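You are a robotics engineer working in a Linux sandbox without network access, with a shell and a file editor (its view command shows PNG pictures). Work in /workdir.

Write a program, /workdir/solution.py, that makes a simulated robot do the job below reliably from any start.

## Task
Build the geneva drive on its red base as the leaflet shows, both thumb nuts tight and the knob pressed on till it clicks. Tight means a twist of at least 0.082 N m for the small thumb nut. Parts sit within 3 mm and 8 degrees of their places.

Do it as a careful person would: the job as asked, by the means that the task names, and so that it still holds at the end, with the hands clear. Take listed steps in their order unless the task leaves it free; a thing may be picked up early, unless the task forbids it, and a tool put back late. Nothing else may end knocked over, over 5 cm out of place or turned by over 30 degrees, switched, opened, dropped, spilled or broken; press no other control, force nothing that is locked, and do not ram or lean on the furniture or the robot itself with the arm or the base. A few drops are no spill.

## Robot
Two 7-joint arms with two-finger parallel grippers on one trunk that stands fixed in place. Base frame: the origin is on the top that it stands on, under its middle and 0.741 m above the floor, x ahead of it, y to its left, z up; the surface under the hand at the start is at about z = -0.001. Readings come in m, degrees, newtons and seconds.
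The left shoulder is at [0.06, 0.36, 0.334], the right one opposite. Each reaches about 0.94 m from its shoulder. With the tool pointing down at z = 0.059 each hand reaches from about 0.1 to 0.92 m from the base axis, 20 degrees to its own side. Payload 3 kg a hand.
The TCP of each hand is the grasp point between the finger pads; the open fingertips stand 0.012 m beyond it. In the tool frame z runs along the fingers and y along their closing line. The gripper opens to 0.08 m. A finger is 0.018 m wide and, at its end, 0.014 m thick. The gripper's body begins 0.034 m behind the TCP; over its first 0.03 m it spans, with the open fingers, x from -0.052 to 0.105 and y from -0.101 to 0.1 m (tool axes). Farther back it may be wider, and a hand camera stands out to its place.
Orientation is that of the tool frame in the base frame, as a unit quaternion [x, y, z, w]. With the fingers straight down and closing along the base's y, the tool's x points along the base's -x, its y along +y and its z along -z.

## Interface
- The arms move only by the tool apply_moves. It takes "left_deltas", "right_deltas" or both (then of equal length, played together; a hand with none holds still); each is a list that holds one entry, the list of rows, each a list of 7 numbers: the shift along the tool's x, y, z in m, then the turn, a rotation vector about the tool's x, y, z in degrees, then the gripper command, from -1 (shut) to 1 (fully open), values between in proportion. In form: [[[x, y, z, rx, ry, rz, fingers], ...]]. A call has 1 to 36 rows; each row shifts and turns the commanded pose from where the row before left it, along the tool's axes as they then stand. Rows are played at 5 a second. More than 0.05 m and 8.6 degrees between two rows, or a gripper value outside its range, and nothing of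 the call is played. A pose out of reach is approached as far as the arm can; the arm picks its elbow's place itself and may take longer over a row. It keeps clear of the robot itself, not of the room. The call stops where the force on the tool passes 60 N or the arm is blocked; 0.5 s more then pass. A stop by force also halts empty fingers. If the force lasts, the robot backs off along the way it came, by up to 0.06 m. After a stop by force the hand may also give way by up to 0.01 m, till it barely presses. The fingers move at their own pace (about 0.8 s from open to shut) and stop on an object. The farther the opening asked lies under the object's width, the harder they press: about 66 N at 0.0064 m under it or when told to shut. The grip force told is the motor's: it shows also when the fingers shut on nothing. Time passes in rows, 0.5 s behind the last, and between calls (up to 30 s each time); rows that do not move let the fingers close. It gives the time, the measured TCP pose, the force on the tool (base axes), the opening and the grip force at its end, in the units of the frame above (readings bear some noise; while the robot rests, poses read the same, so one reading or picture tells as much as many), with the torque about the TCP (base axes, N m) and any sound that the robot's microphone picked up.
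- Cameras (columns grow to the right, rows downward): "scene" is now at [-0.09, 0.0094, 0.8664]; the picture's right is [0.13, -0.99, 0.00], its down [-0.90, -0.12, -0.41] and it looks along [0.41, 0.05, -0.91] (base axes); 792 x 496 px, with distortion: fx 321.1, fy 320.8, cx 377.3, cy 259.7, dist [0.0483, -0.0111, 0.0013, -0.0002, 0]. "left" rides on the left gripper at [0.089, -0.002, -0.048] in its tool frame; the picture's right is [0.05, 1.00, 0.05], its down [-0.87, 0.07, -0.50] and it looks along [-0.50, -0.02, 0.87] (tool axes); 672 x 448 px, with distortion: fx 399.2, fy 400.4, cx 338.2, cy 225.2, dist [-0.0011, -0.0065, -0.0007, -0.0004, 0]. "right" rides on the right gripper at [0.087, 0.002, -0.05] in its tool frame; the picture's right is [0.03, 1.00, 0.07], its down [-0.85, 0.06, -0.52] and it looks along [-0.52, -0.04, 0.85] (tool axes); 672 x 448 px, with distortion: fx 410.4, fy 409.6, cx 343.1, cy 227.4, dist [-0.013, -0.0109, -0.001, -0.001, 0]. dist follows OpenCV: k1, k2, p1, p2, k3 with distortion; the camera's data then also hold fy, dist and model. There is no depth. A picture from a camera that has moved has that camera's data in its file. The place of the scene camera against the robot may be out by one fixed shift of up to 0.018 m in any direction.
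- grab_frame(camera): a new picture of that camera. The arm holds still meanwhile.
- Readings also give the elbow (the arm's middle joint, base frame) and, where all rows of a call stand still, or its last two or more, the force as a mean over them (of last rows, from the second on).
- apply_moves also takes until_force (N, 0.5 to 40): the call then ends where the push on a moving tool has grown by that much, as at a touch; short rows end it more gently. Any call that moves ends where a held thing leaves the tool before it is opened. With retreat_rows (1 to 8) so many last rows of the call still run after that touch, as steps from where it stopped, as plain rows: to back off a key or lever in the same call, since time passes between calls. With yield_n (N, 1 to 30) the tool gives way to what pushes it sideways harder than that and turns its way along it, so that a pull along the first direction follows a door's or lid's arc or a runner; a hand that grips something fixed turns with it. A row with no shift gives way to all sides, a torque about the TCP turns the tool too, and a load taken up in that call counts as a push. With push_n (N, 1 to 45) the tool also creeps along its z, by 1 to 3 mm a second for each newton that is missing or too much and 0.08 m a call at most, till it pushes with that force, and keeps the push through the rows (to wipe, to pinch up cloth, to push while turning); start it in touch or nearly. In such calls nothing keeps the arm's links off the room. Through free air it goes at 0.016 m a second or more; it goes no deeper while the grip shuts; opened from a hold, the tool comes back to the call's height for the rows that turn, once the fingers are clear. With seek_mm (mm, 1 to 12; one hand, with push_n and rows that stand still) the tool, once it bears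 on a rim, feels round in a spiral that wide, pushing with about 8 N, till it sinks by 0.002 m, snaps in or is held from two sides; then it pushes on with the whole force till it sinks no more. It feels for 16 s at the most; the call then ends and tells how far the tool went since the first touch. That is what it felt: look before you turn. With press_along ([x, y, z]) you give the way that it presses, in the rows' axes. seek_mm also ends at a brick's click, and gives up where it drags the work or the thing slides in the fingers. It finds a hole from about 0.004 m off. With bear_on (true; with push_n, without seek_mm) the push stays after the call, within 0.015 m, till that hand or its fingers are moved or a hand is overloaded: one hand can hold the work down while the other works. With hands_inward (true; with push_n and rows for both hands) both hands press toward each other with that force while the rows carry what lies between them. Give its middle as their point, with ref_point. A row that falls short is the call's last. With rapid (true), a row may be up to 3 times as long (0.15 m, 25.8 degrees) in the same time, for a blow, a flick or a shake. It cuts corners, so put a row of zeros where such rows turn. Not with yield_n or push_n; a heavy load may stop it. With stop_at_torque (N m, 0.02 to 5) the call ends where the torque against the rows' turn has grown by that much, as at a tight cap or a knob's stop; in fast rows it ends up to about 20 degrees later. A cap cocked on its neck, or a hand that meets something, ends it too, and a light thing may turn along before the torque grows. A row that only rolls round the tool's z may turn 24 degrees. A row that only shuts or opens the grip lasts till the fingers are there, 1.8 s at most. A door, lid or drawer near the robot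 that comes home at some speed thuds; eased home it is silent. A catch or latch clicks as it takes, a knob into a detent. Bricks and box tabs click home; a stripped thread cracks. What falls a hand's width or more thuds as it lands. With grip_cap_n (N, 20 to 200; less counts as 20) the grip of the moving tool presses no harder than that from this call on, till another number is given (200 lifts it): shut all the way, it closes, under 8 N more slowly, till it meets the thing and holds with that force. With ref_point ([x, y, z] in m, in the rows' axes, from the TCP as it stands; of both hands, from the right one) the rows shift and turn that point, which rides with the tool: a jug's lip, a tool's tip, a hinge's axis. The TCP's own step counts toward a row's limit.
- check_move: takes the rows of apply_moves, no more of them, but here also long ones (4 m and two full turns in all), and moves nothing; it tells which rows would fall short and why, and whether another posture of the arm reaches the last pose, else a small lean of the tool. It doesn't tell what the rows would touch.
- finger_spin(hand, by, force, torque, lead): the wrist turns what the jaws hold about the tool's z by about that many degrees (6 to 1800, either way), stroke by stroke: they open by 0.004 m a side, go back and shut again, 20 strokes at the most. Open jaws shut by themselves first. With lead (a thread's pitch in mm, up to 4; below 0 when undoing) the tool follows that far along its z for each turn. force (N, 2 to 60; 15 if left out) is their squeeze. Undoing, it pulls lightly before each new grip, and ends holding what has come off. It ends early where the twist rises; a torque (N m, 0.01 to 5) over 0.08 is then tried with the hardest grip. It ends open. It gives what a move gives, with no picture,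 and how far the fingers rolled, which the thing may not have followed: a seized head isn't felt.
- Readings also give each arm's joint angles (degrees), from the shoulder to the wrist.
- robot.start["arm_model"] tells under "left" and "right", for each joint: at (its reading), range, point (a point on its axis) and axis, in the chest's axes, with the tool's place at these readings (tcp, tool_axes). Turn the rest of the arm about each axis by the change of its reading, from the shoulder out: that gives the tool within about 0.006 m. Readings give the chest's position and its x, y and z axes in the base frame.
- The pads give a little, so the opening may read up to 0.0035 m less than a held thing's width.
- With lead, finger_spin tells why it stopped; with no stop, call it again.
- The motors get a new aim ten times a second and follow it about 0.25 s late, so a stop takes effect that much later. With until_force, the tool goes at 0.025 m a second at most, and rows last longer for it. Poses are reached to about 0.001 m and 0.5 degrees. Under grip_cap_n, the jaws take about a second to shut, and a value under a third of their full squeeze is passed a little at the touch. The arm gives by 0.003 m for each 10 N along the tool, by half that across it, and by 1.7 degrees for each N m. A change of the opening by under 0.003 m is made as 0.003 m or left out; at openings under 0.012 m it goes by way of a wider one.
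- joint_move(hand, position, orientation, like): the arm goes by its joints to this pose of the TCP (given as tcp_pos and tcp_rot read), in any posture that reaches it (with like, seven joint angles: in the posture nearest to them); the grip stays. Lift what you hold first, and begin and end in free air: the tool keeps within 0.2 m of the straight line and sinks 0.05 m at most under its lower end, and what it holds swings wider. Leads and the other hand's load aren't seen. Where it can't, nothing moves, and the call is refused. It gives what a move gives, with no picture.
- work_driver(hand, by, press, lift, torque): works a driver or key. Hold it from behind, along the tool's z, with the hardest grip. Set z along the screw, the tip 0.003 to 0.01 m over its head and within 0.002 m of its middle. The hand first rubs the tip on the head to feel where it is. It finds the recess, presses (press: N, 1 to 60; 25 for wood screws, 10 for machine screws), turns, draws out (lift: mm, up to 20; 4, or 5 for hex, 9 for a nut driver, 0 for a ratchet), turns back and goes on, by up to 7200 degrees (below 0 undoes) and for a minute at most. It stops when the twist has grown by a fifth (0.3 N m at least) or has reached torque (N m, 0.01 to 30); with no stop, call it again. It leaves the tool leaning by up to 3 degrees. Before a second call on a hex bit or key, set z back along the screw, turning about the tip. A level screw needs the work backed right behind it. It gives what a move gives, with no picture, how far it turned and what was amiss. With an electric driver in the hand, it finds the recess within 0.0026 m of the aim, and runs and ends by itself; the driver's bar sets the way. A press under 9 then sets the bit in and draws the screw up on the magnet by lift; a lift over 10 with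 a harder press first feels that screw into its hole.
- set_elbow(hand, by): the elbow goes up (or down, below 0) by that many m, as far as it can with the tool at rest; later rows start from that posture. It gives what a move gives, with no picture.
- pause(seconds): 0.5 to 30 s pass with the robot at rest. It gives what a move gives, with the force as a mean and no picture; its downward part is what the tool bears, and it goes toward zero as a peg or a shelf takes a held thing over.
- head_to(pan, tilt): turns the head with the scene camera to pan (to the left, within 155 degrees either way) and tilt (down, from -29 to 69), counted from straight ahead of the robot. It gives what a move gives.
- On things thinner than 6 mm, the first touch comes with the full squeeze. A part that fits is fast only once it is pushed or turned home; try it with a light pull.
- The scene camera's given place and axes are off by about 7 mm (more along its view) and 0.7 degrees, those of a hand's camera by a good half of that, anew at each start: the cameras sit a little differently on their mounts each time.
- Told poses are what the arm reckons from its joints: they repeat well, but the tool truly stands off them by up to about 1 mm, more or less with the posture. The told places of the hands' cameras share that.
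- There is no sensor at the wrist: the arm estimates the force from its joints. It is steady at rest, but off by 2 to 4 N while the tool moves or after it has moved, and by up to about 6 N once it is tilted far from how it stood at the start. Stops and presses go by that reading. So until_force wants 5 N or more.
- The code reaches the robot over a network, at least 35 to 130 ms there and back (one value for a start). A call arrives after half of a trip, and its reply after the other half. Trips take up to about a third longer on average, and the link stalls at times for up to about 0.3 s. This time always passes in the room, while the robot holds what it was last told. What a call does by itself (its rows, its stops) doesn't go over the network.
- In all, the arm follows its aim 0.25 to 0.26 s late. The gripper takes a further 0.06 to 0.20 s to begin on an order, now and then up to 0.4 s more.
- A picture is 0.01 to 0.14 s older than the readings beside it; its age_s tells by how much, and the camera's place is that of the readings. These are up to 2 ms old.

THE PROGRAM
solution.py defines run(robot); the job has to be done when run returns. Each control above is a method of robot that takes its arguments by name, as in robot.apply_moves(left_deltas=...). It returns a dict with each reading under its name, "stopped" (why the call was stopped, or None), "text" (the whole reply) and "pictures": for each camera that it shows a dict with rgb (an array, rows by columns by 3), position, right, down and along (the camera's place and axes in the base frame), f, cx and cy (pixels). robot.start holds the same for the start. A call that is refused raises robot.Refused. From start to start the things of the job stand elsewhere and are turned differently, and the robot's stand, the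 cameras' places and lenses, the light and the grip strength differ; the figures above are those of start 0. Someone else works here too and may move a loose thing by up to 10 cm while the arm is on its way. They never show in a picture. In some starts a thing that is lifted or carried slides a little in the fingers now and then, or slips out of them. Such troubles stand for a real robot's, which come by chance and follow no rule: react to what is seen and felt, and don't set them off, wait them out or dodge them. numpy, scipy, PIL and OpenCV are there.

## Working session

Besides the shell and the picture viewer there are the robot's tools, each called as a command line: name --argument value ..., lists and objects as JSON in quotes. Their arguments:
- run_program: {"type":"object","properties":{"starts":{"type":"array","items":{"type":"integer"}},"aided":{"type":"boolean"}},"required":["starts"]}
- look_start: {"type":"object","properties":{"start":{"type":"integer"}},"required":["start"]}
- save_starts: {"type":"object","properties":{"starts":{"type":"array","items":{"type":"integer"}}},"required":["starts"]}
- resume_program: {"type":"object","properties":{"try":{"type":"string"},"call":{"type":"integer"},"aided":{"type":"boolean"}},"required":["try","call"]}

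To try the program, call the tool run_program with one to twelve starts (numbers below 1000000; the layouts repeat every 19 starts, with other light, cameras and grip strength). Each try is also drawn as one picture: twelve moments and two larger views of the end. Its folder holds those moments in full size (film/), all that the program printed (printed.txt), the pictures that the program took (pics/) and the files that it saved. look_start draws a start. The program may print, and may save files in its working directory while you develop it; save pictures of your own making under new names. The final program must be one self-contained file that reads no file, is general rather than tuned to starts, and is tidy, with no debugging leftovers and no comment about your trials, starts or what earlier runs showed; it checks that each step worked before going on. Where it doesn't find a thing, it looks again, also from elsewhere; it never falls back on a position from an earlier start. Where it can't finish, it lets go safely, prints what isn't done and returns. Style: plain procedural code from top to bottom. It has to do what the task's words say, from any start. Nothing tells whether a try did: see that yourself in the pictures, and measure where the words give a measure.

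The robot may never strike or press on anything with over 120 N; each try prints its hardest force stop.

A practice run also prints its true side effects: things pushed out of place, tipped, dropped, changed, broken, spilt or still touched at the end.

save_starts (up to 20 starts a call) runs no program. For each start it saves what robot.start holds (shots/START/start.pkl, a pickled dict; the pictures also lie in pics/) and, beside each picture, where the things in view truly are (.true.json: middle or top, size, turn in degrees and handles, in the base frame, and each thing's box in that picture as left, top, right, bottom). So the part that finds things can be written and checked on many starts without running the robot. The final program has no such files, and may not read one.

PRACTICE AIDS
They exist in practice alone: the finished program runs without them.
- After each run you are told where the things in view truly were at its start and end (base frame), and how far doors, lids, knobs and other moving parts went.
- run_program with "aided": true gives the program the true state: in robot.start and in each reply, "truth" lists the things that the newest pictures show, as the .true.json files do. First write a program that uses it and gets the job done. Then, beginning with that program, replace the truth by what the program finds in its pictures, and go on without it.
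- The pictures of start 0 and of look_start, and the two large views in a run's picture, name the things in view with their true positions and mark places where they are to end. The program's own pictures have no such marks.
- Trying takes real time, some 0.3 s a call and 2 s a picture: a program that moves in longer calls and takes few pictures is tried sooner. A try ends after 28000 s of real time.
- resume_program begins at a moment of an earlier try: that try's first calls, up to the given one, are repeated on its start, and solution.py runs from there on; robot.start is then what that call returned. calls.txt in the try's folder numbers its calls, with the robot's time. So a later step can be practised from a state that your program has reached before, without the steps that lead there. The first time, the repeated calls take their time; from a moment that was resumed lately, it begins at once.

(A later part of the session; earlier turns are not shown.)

View /workdir/dev/a.png

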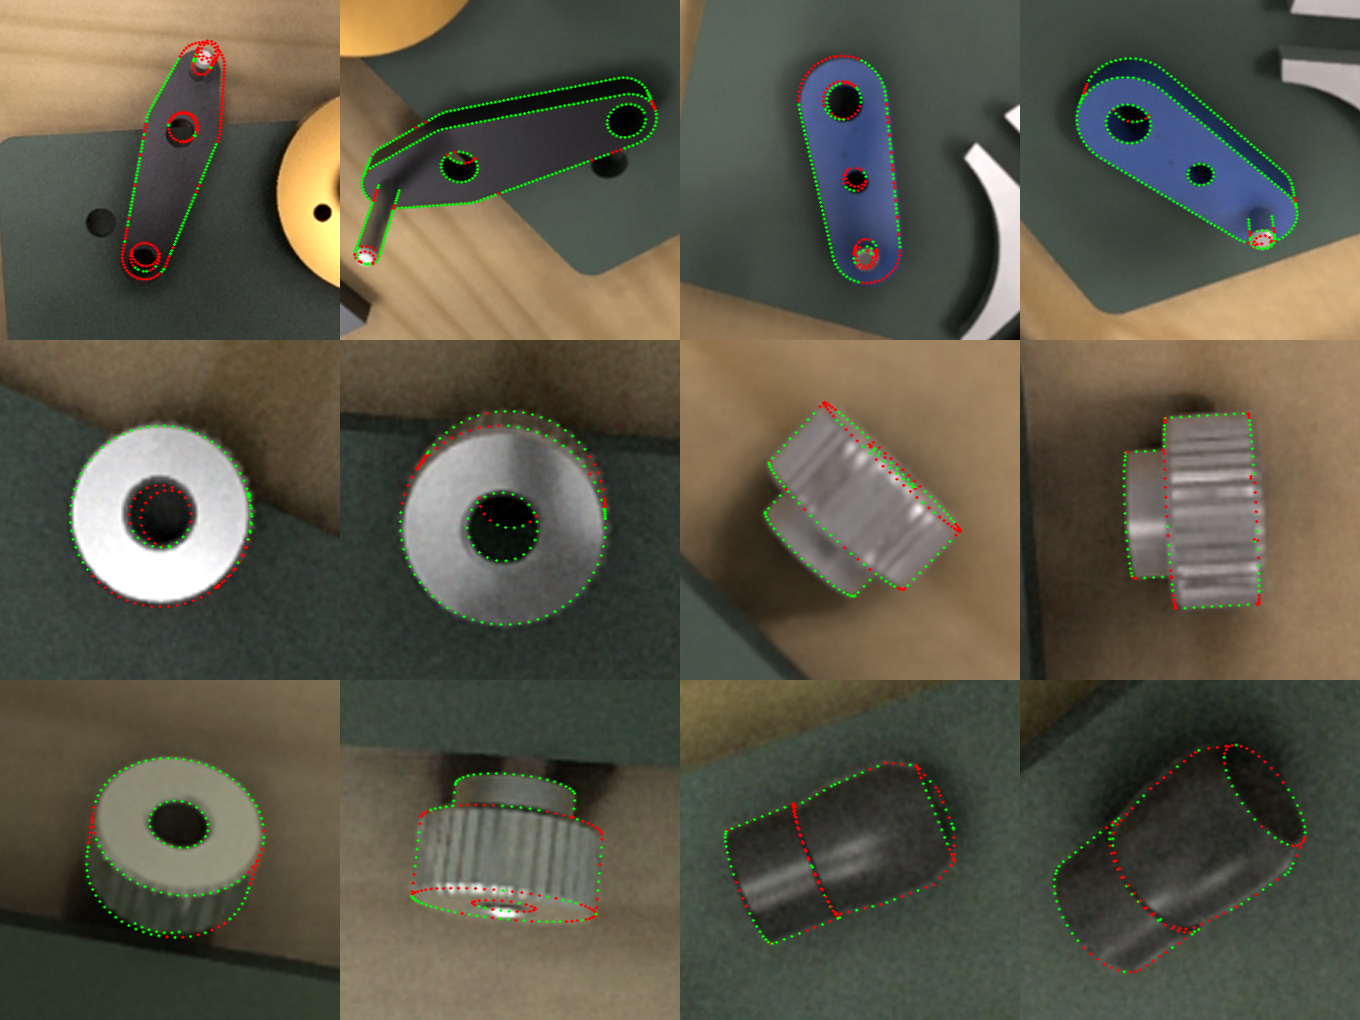

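```bash
cd /workdir && ls -la . src dev && wc -l src/* && cat src/00_head.py src/10_geom.py src/20_shapes.py
```

```text
.:
total 76
drwxr-xr-x  8 agent agent  4096 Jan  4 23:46 .
drwxr-xr-x 22 root  root   4096 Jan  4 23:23 ..
drwxr-xr-x  2 agent agent  4096 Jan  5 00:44 dev
drwxr-xr-x  2 agent agent  4096 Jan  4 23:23 pics
drwxr-xr-x 24 agent agent  4096 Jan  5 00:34 runs
drwxr-xr-x 40 agent agent  4096 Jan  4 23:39 shots
-rw-r--r--  1 agent agent 44398 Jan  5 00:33 solution.py
drwxr-xr-x  2 agent agent  4096 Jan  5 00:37 src
drwxr-xr-x  3 agent agent  4096 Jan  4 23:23 start0

dev:
total 19496
drwxr-xr-x 2 agent agent    4096 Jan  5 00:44 .
drwxr-xr-x 8 agent agent    4096 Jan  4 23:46 ..
-rw-r--r-- 1 agent agent 1458958 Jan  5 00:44 a.png
-rw-r--r-- 1 agent agent 1097866 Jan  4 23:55 b.png
-rw-r--r-- 1 agent agent 1458608 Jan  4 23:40 c.png
-rw-r--r-- 1 agent agent     457 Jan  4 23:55 cal9.pkl
-rw-r--r-- 1 agent agent     929 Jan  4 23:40 crop.py
-rw-r--r-- 1 agent agent    1136 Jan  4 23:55 data9.py
-rw-r--r-- 1 agent agent    1178 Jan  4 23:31 ex1.py
-rw-r--r-- 1 agent agent    1664 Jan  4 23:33 ex2.py
-rw-r--r-- 1 agent agent    3733 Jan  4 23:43 ex3.py
-rw-r--r-- 1 agent agent    2291 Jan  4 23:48 ex4.py
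-rw-r--r-- 1 agent agent    7747 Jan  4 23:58 ex5.py
-rw-r--r-- 1 agent agent    1698 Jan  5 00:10 ex6.py
-rw-r--r-- 1 agent agent     740 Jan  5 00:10 ex6a.py
-rw-r--r-- 1 agent agent    4091 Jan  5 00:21 ex6b.py
-rw-r--r-- 1 agent agent     799 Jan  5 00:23 ex6c.py
-rw-r--r-- 1 agent agent    3276 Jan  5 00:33 ex7.py
-rw-r--r-- 1 agent agent   20302 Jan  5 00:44 fits.pkl
-rw-r--r-- 1 agent agent    2928 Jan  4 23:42 kin.py
-rw-r--r-- 1 agent agent 1791565 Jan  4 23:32 l0.png
-rw-r--r-- 1 agent agent 1821834 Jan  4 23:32 l1.png
-rw-r--r-- 1 agent agent 1730752 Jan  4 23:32 l2.png
-rw-r--r-- 1 agent agent    1570 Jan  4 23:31 lib0.py
-rw-r--r-- 1 agent agent    1800 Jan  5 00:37 load.py
-rw-r--r-- 1 agent agent 2078622 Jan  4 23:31 m0.png
-rw-r--r-- 1 agent agent 2314548 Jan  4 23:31 m1.png
-rw-r--r-- 1 agent agent 2076904 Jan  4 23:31 m2.png
-rw-r--r-- 1 agent agent 2322664 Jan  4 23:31 m3.png
-rw-r--r-- 1 agent agent 1618032 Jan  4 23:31 m4.png
-rw-r--r-- 1 agent agent     836 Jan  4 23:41 ortho.py
-rw-r--r-- 1 agent agent     663 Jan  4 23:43 ortho2.py
-rw-r--r-- 1 agent agent    1672 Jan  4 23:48 rec.py
-rw-r--r-- 1 agent agent    1056 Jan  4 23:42 t1.py
-rw-r--r-- 1 agent agent    1374 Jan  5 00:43 t10.py
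-rw-r--r-- 1 agent agent    1140 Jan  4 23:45 t2.py
-rw-r--r-- 1 agent agent    1256 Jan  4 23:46 t3.py
-rw-r--r-- 1 agent agent    1011 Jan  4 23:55 t4.py
-rw-r--r-- 1 agent agent    1253 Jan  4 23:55 t5.py
-rw-r--r-- 1 agent agent    4645 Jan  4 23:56 t6.py
-rw-r--r-- 1 agent agent    1389 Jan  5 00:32 t7.py
-rw-r--r-- 1 agent agent    1940 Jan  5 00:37 t8.py
-rw-r--r-- 1 agent agent    1400 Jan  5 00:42 t9.py
-rw-r--r-- 1 agent agent     447 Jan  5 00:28 truth.py

src:
total 76
drwxr-xr-x 2 agent agent  4096 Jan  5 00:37 .
drwxr-xr-x 8 agent agent  4096 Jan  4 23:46 ..
-rw-r--r-- 1 agent agent   577 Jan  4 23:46 00_head.py
-rw-r--r-- 1 agent agent  3940 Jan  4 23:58 10_geom.py
-rw-r--r-- 1 agent agent  7861 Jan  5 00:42 20_shapes.py
-rw-r--r-- 1 agent agent  6418 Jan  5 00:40 30_fit.py
-rw-r--r-- 1 agent agent  4402 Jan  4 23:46 40_room.py
-rw-r--r-- 1 agent agent 12570 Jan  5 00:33 50_arm.py
-rw-r--r-- 1 agent agent  3306 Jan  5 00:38 60_calib.py
-rw-r--r-- 1 agent agent 11584 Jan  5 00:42 65_find.py
-rw-r--r-- 1 agent agent  1237 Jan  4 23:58 70_grip.py
   22 src/00_head.py
  122 src/10_geom.py
  148 src/20_shapes.py
  126 src/30_fit.py
   84 src/40_room.py
  257 src/50_arm.py
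   65 src/60_calib.py
  210 src/65_find.py
   27 src/70_grip.py
 1061 total
"""Builds the geneva drive on its red base, in the order of the leaflet.

Lengths are in metres and angles in degrees unless a name says otherwise.
A pose is a 4 x 4 matrix in the base frame.
"""
from types import SimpleNamespace

import cv2
import numpy as np
from scipy import ndimage
from scipy.optimize import minimize
from scipy.spatial.transform import Rotation

HANDS = ('left', 'right')
UP = np.array([0.0, 0.0, 1.0])
MM = 0.001

world = SimpleNamespace()  # all that is known about this start; run() fills it


class Trouble(Exception):
    """A step did not work."""
# ---------------------------------------------------------------- poses and pictures

def turn(axis, degrees):
    """Rotation matrix (or a stack of them) about the x, y or z axis (0, 1, 2)."""
    angle = np.radians(np.asarray(degrees, float))
    c, s = np.cos(angle), np.sin(angle)
    i, j = (axis + 1) % 3, (axis + 2) % 3
    R = np.zeros(angle.shape + (3, 3))
    R[..., axis, axis] = 1
    R[..., i, i], R[..., i, j], R[..., j, i], R[..., j, j] = c, -s, s, c
    return R


def pose(position=(0, 0, 0), R=np.eye(3)):
    T = np.eye(4)
    T[:3, :3], T[:3, 3] = R, position
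    return T


def spin(degrees):
    return pose(R=turn(2, degrees))


def inverse(T):
    return pose(-T[:3, 3] @ T[:3, :3], T[:3, :3].T)


def shifted(T, by):
    return pose(by) @ T


def carried(T, points):
    return np.asarray(points) @ T[:3, :3].T + T[:3, 3]


def nudge(step):
    """Pose from a shift and a rotation vector in radians."""
    return pose(step[:3], cv2.Rodrigues(np.asarray(step[3:6], float))[0])


def rotation_vector(R):
    return Rotation.from_matrix(R).as_rotvec()


def length(v):
    return np.sqrt((np.asarray(v) ** 2).sum(-1))


def unit(v):
    return v / np.maximum(length(v), 1e-12)[..., None]


def angle_between(a, b):
    return np.degrees(np.arccos(np.clip(unit(a) @ unit(b), -1, 1)))


def heading(v):
    return np.degrees(np.arctan2(v[1], v[0]))


def wrapped(degrees, period=360):
    return (degrees + period / 2) % period - period / 2


def make_view(picture):
    """A picture with its camera pose and its colours as logarithms, so that light cancels out."""
    U, _, V = np.linalg.svd(np.stack([picture[axis] for axis in ('right', 'down', 'along')], 1))
    told = pose(picture['position'], U @ V)
    rgb = picture['rgb'].astype(np.float32)
    return SimpleNamespace(
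        told=told, pose=told, others=[], rgb=rgb, tone=np.log(cv2.GaussianBlur(rgb, (0, 0), 0.7) + 6),
        K=np.array([[picture['f'], 0, picture['cx']],
                    [0, picture.get('fy', picture['f']), picture['cy']], [0, 0, 1]]),
        dist=np.array(picture.get('dist', np.zeros(5)), float))


def project(view, points):
    """Pixels of points in the base frame."""
    q = (points - view.pose[:3, 3]) @ view.pose[:3, :3]
    depth = np.maximum(q[..., 2], 0.55 * np.hypot(q[..., 0], q[..., 1]) + 1e-9)
    x, y = q[..., 0] / depth, q[..., 1] / depth
    k1, k2, p1, p2, k3 = view.dist
    r = x * x + y * y
    stretch = 1 + r * (k1 + r * (k2 + r * k3))
    u = x * stretch + 2 * p1 * x * y + p2 * (r + 2 * x * x)
    v = y * stretch + 2 * p2 * x * y + p1 * (r + 2 * y * y)
    return np.stack([u * view.K[0, 0] + view.K[0, 2], v * view.K[1, 1] + view.K[1, 2]], -1)


def on_level(view, pixels, z):
    """Where the rays through these pixels meet the height z."""
    flat = cv2.undistortPoints(np.array(pixels, float).reshape(-1, 1, 2), view.K, view.dist)[:, 0]
    rays = np.c_[flat, np.ones(len(flat))] @ view.pose[:3, :3].T
    return view.pose[:3, 3] + rays * ((z - view.pose[2, 3]) / np.minimum(rays[:, 2:], -0.01))


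def in_picture(view, pixels, border=2):
    height, width = view.rgb.shape[:2]
    return ((pixels > border) & (pixels < [width - 1 - border, height - 1 - border])).all(-1)


def sample(image, pixels):
    """Values of an image at a 2-D array of pixels."""
    return cv2.remap(image, pixels.astype(np.float32), None, cv2.INTER_LINEAR,
                     borderMode=cv2.BORDER_REPLICATE)


def hue_of(tone):
    """Red over green and green over blue."""
    return tone[..., :2] - tone[..., 1:]


def level_grid(xs, ys, z):
    x, y = np.meshgrid(xs, ys, indexing='ij')
    return np.stack([x, y, np.full(x.shape, z)], -1)


def patches(mask, least):
    """The connected parts of a mask with at least so many cells, the largest first."""
    labels, _ = ndimage.label(mask)
    sizes = np.bincount(labels.ravel())[1:]
    return [labels == i + 1 for i in np.argsort(-sizes) if sizes[i] >= least]
# ---------------------------------------------------------------- shapes of the things
# Drawings are in millimetres at the nominal size; the true size is measured at each start.

POST_X, TALL_POST, SHORT_POST = 34, 77.7, 66.7


def arc(x, y, radius, start=0, end=360):
    angles = np.radians(np.linspace(start, end, int(abs(end - start) / 7.5) + 2))
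    points = np.c_[x + radius * np.cos(angles), y + radius * np.sin(angles)]
    return points[:-1] if end - start == 360 else points


def band_round(*circles):
    """Outline of a band stretched round circles, each (x, y, radius)."""
    return cv2.convexHull(np.float32(np.concatenate([arc(*circle) for circle in circles])))[:, 0].astype(float)


def plate(outline, low, high):
    """A solid as a stack of rings of corner points."""
    return np.array([np.c_[outline, np.full(len(outline), z)] for z in (low, high)])


def turned(x, y, *profile):
    """A round solid from (radius, height) pairs, from the bottom up."""
    return np.array([plate(arc(x, y, radius), z, z)[0] for radius, z in profile])


def edges_of(rings, spacing, hollow):
    """Rows of point, direction, the two faces' normals and sharpness along a solid's edges."""
    onward = np.roll(rings, -1, 1)
    sides = unit(np.cross(onward[:-1] - rings[:-1], rings[1:] - rings[:-1])) * (-1 if hollow else 1)
    faces = np.concatenate([0 * sides[:1] - UP, sides, 0 * sides[:1] + UP])
    round_about, upward = (rings, onward, faces[:-1], faces[1:]), (rings[:-1], rings[1:], np.roll(sides, 1, 1), sides)
    rows = []
    for group in [round_about] if hollow else [round_about, upward]:
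        start, end, one, other = (array.reshape(-1, 3) for array in group)
        reach = np.cumsum(length(end - start))
        marks = np.arange(spacing / 2, reach[-1], spacing)
        i = np.searchsorted(reach, marks)
        direction = unit(end - start)[i]
        rows.append(np.c_[end[i] - direction * (reach[i] - marks)[:, None], direction, one[i], other[i],
                          (one[i] * other[i]).sum(1) < 0.75])
    return np.concatenate(rows)


def thinned(points, spacing):
    return points[np.unique(np.rint(points / spacing) @ [1e6, 1e3, 1], return_index=True)[1]]


def make_shape(solids, holes, scale, spacing=1.5):
    """Edges, points on the skin and in the core, and a map of the lowest and highest z of solids with holes."""
    edges = np.concatenate([edges_of(rings, spacing, False) for rings in solids]
                           + [edges_of(rings, spacing, True) for rings in holes])
    corners = np.concatenate([rings.reshape(-1, 3) for rings in solids])
    cell, origin = 0.5, corners.min(0)[:2] - 2
    size = np.ceil((corners.max(0)[:2] + 2 - origin) / cell).astype(int)
    low, high = np.full(size, np.inf), np.full(size, -np.inf)

    def within(ring):
        outline = np.int32(np.round((ring[:, :2] - origin)[:, ::-1] / cell * 16))
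        return cv2.fillPoly(np.zeros(size, np.uint8), [outline], 1, shift=4) > 0

    for ring in (ring for rings in solids for ring in rings):
        cells = within(ring)
        low[cells], high[cells] = np.minimum(low[cells], ring[0, 2]), np.maximum(high[cells], ring[0, 2])
    for rings in holes:
        cells = within(rings[0])
        high[cells & (high <= rings[-1, 0, 2])] = rings[0, 0, 2]
        low[cells & (low >= rings[0, 0, 2])] = rings[-1, 0, 2]
    cells = np.argwhere(ndimage.binary_erosion(high > low, iterations=2)[::2, ::2]) * 2
    bottoms, tops = (np.c_[cells * cell + origin, z[cells[:, 0], cells[:, 1]]] for z in (low, high))
    k = scale * MM
    return SimpleNamespace(
        skin=thinned(np.concatenate([edges[:, :3], tops]), 2 * spacing) * k,
        core=thinned(np.linspace(bottoms + UP, tops - UP, 9).reshape(-1, 3), 2.5 * spacing) * k,
        points=edges[:, :3] * k, directions=edges[:, 3:6], faces=edges[:, 6:12].reshape(-1, 2, 3),
        sharp=edges[:, 12] > 0, spacing=spacing * k, corners=corners * k, low=low * k, high=high * k,
        origin=origin * k, cell=cell * k, middle=(corners.min(0) + corners.max(0)) / 2 * k)


def inside(shape, points):
    cells = np.clip(np.rint((points[..., :2] - shape.origin) / shape.cell).astype(int), 0, np.array(shape.low.shape) - 1)
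    cells = cells[..., 0], cells[..., 1]
    return (points[..., 2] > shape.low[cells]) & (points[..., 2] < shape.high[cells])


def hidden_by(shape, points, eye):
    """Which points (in the shape's frame) the shape hides from an eye."""
    steps = np.cumsum(np.linspace(0.5, 3.5, 36))[:, None] * MM
    return inside(shape, points[:, None] + unit(eye - points)[:, None] * steps).any(1)


def seen_edges(shape, T, view, every=1):
    """Indices of the edge points that show as lines in a view."""
    eye = carried(inverse(T), view.pose[:3, 3])
    facing = np.einsum('nij,nj->ni', shape.faces, eye - shape.points) > 0
    index = np.flatnonzero((facing[:, 0] != facing[:, 1]) | (facing[:, 0] & shape.sharp))[::every]
    lift = unit((shape.faces[index] * (0.6 + 0.4 * facing[index, :, None])).sum(1)) * 0.9 * MM
    return index[~hidden_by(shape, shape.points[index] + lift, eye)]


def bore(x, radius, low, high):
    return plate(arc(x, 0, radius), low, high)


def peg(x, radius, low, high):
    return turned(x, 0, (radius, low), (radius, high - 0.9), (radius - 0.9, high))


def rounded_plate(half_length, half_width, radius, thickness):
    return plate(band_round(*[(x * (half_length - radius), y * (half_width - radius), radius)
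                              for x in (-1, 1) for y in (-1, 1)]), 0, thickness)


def bite(radius, cut):
    """The arc that a circle round the other post cuts out of a disc, and the half angle that it takes."""
    apart = 2 * POST_X
    taken, swept = (np.degrees(np.arccos((a * a + apart ** 2 - b * b) / (2 * a * apart)))
                    for a, b in ((radius, cut), (cut, radius)))
    return arc(apart, 0, cut, 180 + swept, 180 - swept), taken


def make_shapes(scale):
    hollow, taken = bite(37.1, 49.5)
    cam = np.concatenate([hollow[1:-1], arc(0, 0, 37.1, taken, 360 - taken)])
    slot = np.concatenate([[[48, -5.3]], arc(19.7, 0, 5.3, 270, 90), [[48, 5.3]]]) @ turn(2, 45)[:2, :2].T
    quarter = np.concatenate([bite(48.3, 37.6)[0], slot])
    star = np.concatenate([quarter @ turn(2, angle)[:2, :2].T for angle in (0, 90, 180, 270)])
    posts = [turned(x, 0, (5, 14), (5, top - 11), (3.9, top - 8.6), (3.9, top - 2.5), (3, top))
             for x, top in ((-POST_X, TALL_POST), (POST_X, SHORT_POST))]
    label = plate(np.array([[28, -55], [88, -55], [88, -43], [28, -43]]), 14, 14.5)
    drawings = {
        'base': ([rounded_plate(100, 60, 12, 14), *posts, label], []),
        'board': ([rounded_plate(110, 100, 8, 12)], []),
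        'short collar': ([bore(0, 11.9, 0, 12)], [bore(0, 5.2, 0, 12)]),
        'tall collar': ([bore(0, 10.9, 0, 23)], [bore(0, 5.2, 0, 23)]),
        'drive arm': ([plate(band_round((0, 0, 13), (48, 0, 8), (-22, 0, 8)), 0, 10), peg(-22, 3, 10, 40)],
                      [bore(0, 5.2, 0, 10), bore(48, 5.1, 2.8, 10)]),
        'drive pin': ([turned(0, 0, (3.9, 0), (5, 1.1), (5, 24), (3.9, 25.1))], []),
        'lock cam': ([plate(cam, 0, 10), bore(0, 13, 10, 21.8)], [bore(0, 5.2, 0, 21.8), bore(-22, 3.2, 0, 10)]),
        'star wheel': ([plate(star, 0, 8), bore(0, 11.9, 8, 19.8)], [bore(0, 5.2, 0, 19.8)]),
        'crank': ([plate(band_round((0, 0, 12), (-42, 0, 9.5)), 0, 10), peg(-42, 3, 10, 20)],
                  [bore(0, 5.2, 0, 10), bore(-22, 3.2, 0, 10)]),
        'nut': ([bore(0, 8.5, 0, 5.5), bore(0, 12.8, 5.5, 16.5)], [bore(0, 4.4, 0, 16.5)]),
        'knob': ([bore(0, 8.9, 0, 10.5), turned(0, 0, (8.4, 10.5), (9.3, 17), (9.4, 25), (7.4, 28.8), (3, 30.4))],
                 [bore(0, 3.5, 0, 10)])}
    return {kind: make_shape(*drawing, scale, 2.5 if kind in ('base', 'board') else 1.2)
            for kind, drawing in drawings.items()}
```

```bash
cd /workdir && cat src/30_fit.py src/40_room.py
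```

```text
# ---------------------------------------------------------------- fitting shapes to pictures

def drawn_edges(shape, T, view, index):
    """Pixels of edge points, the unit normals there and the pixel length that each stands for."""
    points = carried(T, shape.points[index])
    pixels = project(view, points)
    along = project(view, points + shape.directions[index] @ T[:3, :3].T * shape.spacing) - pixels
    return pixels, unit(along[:, ::-1] * [1, -1]), length(along)


def slopes_of(view):
    """Change of the three colours per pixel, to the right and downward."""
    if not hasattr(view, 'slopes'):
        mix = np.float32([[0.33, 0.34, 0.33], [1.2, -1.2, 0], [0.4, 0.4, -0.8]])
        smooth = cv2.GaussianBlur(view.rgb, (0, 0), 0.8) @ mix.T
        view.slopes = [cv2.Sobel(smooth, -1, 1 - k, k, scale=1 / 8) for k in (0, 1)]
        view.brightness = cv2.blur(smooth[..., 0], (7, 7))
        view.grain = max(0.25, float(np.median(length(view.slopes[0][::4, ::4]))))
    return view.slopes


def nearest_lines(view, pixels, normals, reach):
    """How far along each normal the likeliest line in the picture lies, and how clear it is (0 to 1)."""
    step = 0.5 if reach < 5 else 1.0
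    offsets = np.arange(-np.ceil(reach / step) - 1, np.ceil(reach / step) + 2) * step
    spots = pixels[:, None] + normals[:, None] * offsets[:, None]
    du, dv = (sample(slope, spots) for slope in slopes_of(view))
    nu, nv = np.float32(normals.T[:, :, None, None])
    across, along = length(du * nu + dv * nv), length(du * nv - dv * nu)[:, 1:-1]
    before, here, after = across[:, :-2], across[:, 1:-1], across[:, 2:]
    faint = 1.5 * view.grain + 0.015 * sample(view.brightness, pixels[:, None])
    clear = here ** 2 / (here ** 2 + faint ** 2 + 6 * along ** 2) * ((here >= before) & (here > after))
    rank = clear * (here / faint) ** 0.25 * np.exp(-(offsets[1:-1] / reach) ** 2)
    best = np.arange(len(pixels)), rank.argmax(1)
    fine = (after[best] - before[best]) / np.maximum(2 * (2 * here[best] - before[best] - after[best]), 1e-6)
    return offsets[1:-1][best[1]] + np.clip(fine, -0.5, 0.5) * step, clear[best]


def matches(shape, T, view, reach):
    """Edge points of a shape at T, each with the line in the view that it should lie on."""
    index = seen_edges(shape, T, view)
    pixels, normals, spans = drawn_edges(shape, T, view, index)
    points = carried(T, shape.points[index])
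    keep = in_picture(view, pixels, 3) & ~behind_fingers(view, points)
    for other, place in view.others:
        if other is not shape:
            back = inverse(place)
            keep[keep] = ~hidden_by(other, carried(back, points[keep] + MM * UP), carried(back, view.pose[:3, 3]))
    if not keep.any():
        keep[:1], spans = True, 0 * spans
    offsets, clear = nearest_lines(view, pixels[keep], normals[keep], reach)
    return SimpleNamespace(points=shape.points[index[keep]], normals=normals[keep], offsets=offsets, clear=clear,
                           targets=pixels[keep] + normals[keep] * offsets[:, None], spans=spans[keep])


def behind_fingers(view, points):
    """Which points the fingers of the camera's own hand hide."""
    points = carried(inverse(view.tool), points)
    toward = carried(inverse(view.tool), view.pose[:3, 3]) - points
    share = (np.linspace(-0.0105, 0.0105, 6) - points[:, :1]) / np.maximum(toward[:, :1], 1e-6)
    y, z = (points[:, k:k + 1] + share * toward[:, k:k + 1] for k in (1, 2))
    out = np.abs(y) - view.gap / 2
    return ((share > -0.03) & (z < 0.0135) & (out > -0.001 + np.clip(-z - 0.01, 0, 0.012))
            & (out < 0.016 + np.clip(-z - 0.005, 0, 0.013))).any(1)


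def misses(found, T, view):
    return ((project(view, carried(T, found.points)) - found.targets) * found.normals).sum(1)


def adjust(shape, views, place, spreads, reaches):
    """Finds the numbers for which place(numbers, view) lays the shape's edges on the views' lines.

    The numbers start at zero and are expected to stay within about their spreads.
    """
    spreads = np.asarray(spreads, float)
    numbers = np.zeros(len(spreads))
    for reach in reaches:
        found = [matches(shape, place(numbers, view), view, reach) for view in views]

        def errors(values):
            return np.concatenate([misses(f, place(values, view), view) for f, view in zip(found, views)])

        error = errors(numbers)
        slope = np.stack([(errors(numbers + step) - error) / 1e-5 for step in np.eye(len(spreads)) * 1e-5], 1)
        trust = np.concatenate([f.clear ** 2 * f.spans / 10 for f in found])
        change = np.zeros(len(spreads))
        for width in (0.6, 0.4, 0.3):
            weight = trust / (1 + ((error + slope @ change) / (width * reach)) ** 2) ** 2 / (0.3 * reach) ** 2
            change = -np.linalg.solve(slope.T * weight @ slope + np.diag(spreads ** -2),
                                      slope.T @ (weight * error) + numbers / spreads ** 2)
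        numbers = numbers + change
    return numbers


def support(shape, T, view):
    """Pixel length of the shape's edges that lie on lines of the view, and of all that should show.

    Edges count in full only if they are confirmed in every direction, so one straight line proves nothing.
    """
    found = matches(shape, T, view, 2)
    good = found.clear * np.exp(-(found.offsets / 1.3) ** 2)
    confirmed, expected = (np.linalg.det(found.normals.T * (found.spans * w) @ found.normals) for w in (good, 1))
    return np.array([np.sqrt(max(confirmed, 0) / max(expected, 1)), 1]) * found.spans.sum()


def agreement(shape, T, views):
    """The share of a shape's edges that the views confirm."""
    confirmed, expected = sum(support(shape, T, view) for view in views)
    return confirmed / (expected + 10)


def freedom(slide=0.0, rise=0.0, tip=0.0, swing=0.0):
    """Spreads for a fit: level and upward in metres, tipping and swinging round in degrees."""
    return np.r_[slide, slide, rise, np.radians([tip, tip, swing])] + 1e-6


def refine(shape, T, views, spreads, reaches=(6, 4, 3, 2, 2), frame=None):
    """The pose near T that fits the views best. Spreads count in a frame, by default a level one at its middle."""
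    frame = pose(carried(T, shape.middle)) if frame is None else frame
    within = inverse(frame) @ T

    def place(numbers, _=None):
        return frame @ nudge(numbers) @ within

    return place(adjust(shape, views, place, spreads, reaches))
# ---------------------------------------------------------------- the room, from the scene camera

LEAFLET_HALF_WIDTH, LEAFLET_HEIGHT, LEAFLET_LEAN, LEAFLET_DEPTH = 0.21, 0.265, 0.139, 0.2


def grey_of(view):
    """The camera's colour cast: the commonest hue of the bright pixels (robot, walls, paper)."""
    hues = hue_of(view.tone)[(view.rgb.max(2) < 245) & (view.rgb.min(2) > 50)]
    grey = np.median(hues, 0)
    for _ in range(6):
        off = length(hues - grey)
        grey = np.median(hues[off <= max(0.06, np.percentile(off, 5))], 0)
    return grey


def rectangle_pose(points):
    """Pose of the smallest rectangle round level points, with x along its longer side."""
    middle, (a, b), angle = cv2.minAreaRect(np.float32(points[:, :2] / MM))
    return pose([middle[0] * MM, middle[1] * MM, world.table], turn(2, angle + 90 * (b > a)))


def find_leaflet(view):
    """Pose of the middle of the leaflet's lower edge, with x toward its back."""
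    across = np.linspace(-0.95, 0.95, 12)[:, None] * [0, LEAFLET_HALF_WIDTH, 0]
    slope, side = np.array([LEAFLET_LEAN, 0, LEAFLET_HEIGHT]), np.array([0, LEAFLET_HALF_WIDTH, 0])
    upward = np.linspace(0.05, 0.95, 9)[:, None] * slope
    rim = np.concatenate([across, across + slope, upward + side, upward - side])
    outward = np.repeat(unit(np.array([-slope, slope, side, -side])), [12, 12, 9, 9], 0)
    paper = cv2.morphologyEx(view.tone[..., 2], cv2.MORPH_CLOSE, np.ones((7, 7)))

    def contrast(places, yaw, gap):
        inner, outer = (sample(paper, project(view, places[:, None] + (rim + s * outward) @ turn(2, yaw).T))
                        for s in (-gap, gap))
        return np.tanh((inner - outer) / 0.15).mean(1)

    places = level_grid(np.arange(0.3, 0.7, 0.012), np.arange(-0.4, 0.4, 0.012), world.table).reshape(-1, 3)
    yaws = np.arange(-60, 61, 3.0)
    scores = np.array([contrast(places, yaw, 0.012) for yaw in yaws])
    i, j = np.unravel_index(scores.argmax(), scores.shape)
    places = places[j] + level_grid(*[np.arange(-0.015, 0.015, 0.003)] * 2, 0).reshape(-1, 3)
    yaws = yaws[i] + np.arange(-3, 4)
    scores = np.array([contrast(places, yaw, 0.007) for yaw in yaws])
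    i, j = np.unravel_index(scores.argmax(), scores.shape)
    return pose(places[j], turn(2, yaws[i])), scores.max()


def find_walls(grid, wood):
    """The walls along the table's far and right edges, each as (outward normal, distance)."""
    rim = grid[wood & ~ndimage.binary_erosion(wood)]
    inside = grid[wood][::5]
    best, most = None, -1
    for yaw in np.arange(-44, 45):
        normals = np.array([[1, 0, 0], [0, -1, 0]]) @ turn(2, yaw).T
        distances = np.percentile(inside @ normals.T, 99.6, axis=0)
        along = (np.abs(rim @ normals.T - distances) < 0.008).sum()
        if along > most:
            best, most = list(zip(normals, distances)), along
    return best


def read_room(view):
    """Finds the leaflet, the walls, the two boards and the base. Tells whether all were seen."""
    cell = 0.004
    grid = level_grid(np.arange(-0.3, 1.1, cell), np.arange(-1.0, 1.0, cell), world.table + 0.006)
    pixels = project(view, grid)
    tone = sample(cv2.GaussianBlur(view.tone, (0, 0), 1.0), pixels)
    hue = hue_of(tone) - grey_of(view)
    world.leaflet, clearness = find_leaflet(view)
    local = carried(inverse(world.leaflet), grid)
    ahead = ((grid[..., 0] > 0) & (grid[..., 0] < 0.65) & (np.abs(grid[..., 1]) < 0.6)
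             & ((local[..., 0] < 0) | (np.abs(local[..., 1]) > LEAFLET_HALF_WIDTH)))
    green, red = ahead & (hue[..., 0] < -0.09), ahead & (hue[..., 0] > 0.33)
    bare = ahead & ~green & ~red & (np.abs(grid[..., 1]) < 0.25)
    world.wood = np.median(hue[bare], 0)
    wood = (length(hue - world.wood) < 0.5 * length(world.wood)) & in_picture(view, pixels)
    wood &= tone[..., 1] > np.median(tone[bare, 1]) - 0.6
    wood &= (local[..., 0] < 0) | (np.abs(local[..., 1]) > LEAFLET_HALF_WIDTH)
    world.walls = find_walls(grid, np.any(patches(ndimage.binary_opening(wood, iterations=2), 1500), 0))
    boards, bases = (patches(ndimage.binary_opening(mask, iterations=2), area / cell ** 2)
                     for mask, area in ((green, 0.015), (red, 0.012)))
    world.boards = [rectangle_pose(grid[patch]) for patch in boards[:2]]
    if bases:
        world.base = rectangle_pose(grid[bases[0]])
    return bool(bases) and len(boards) >= 2 and clearness > 0.4
```

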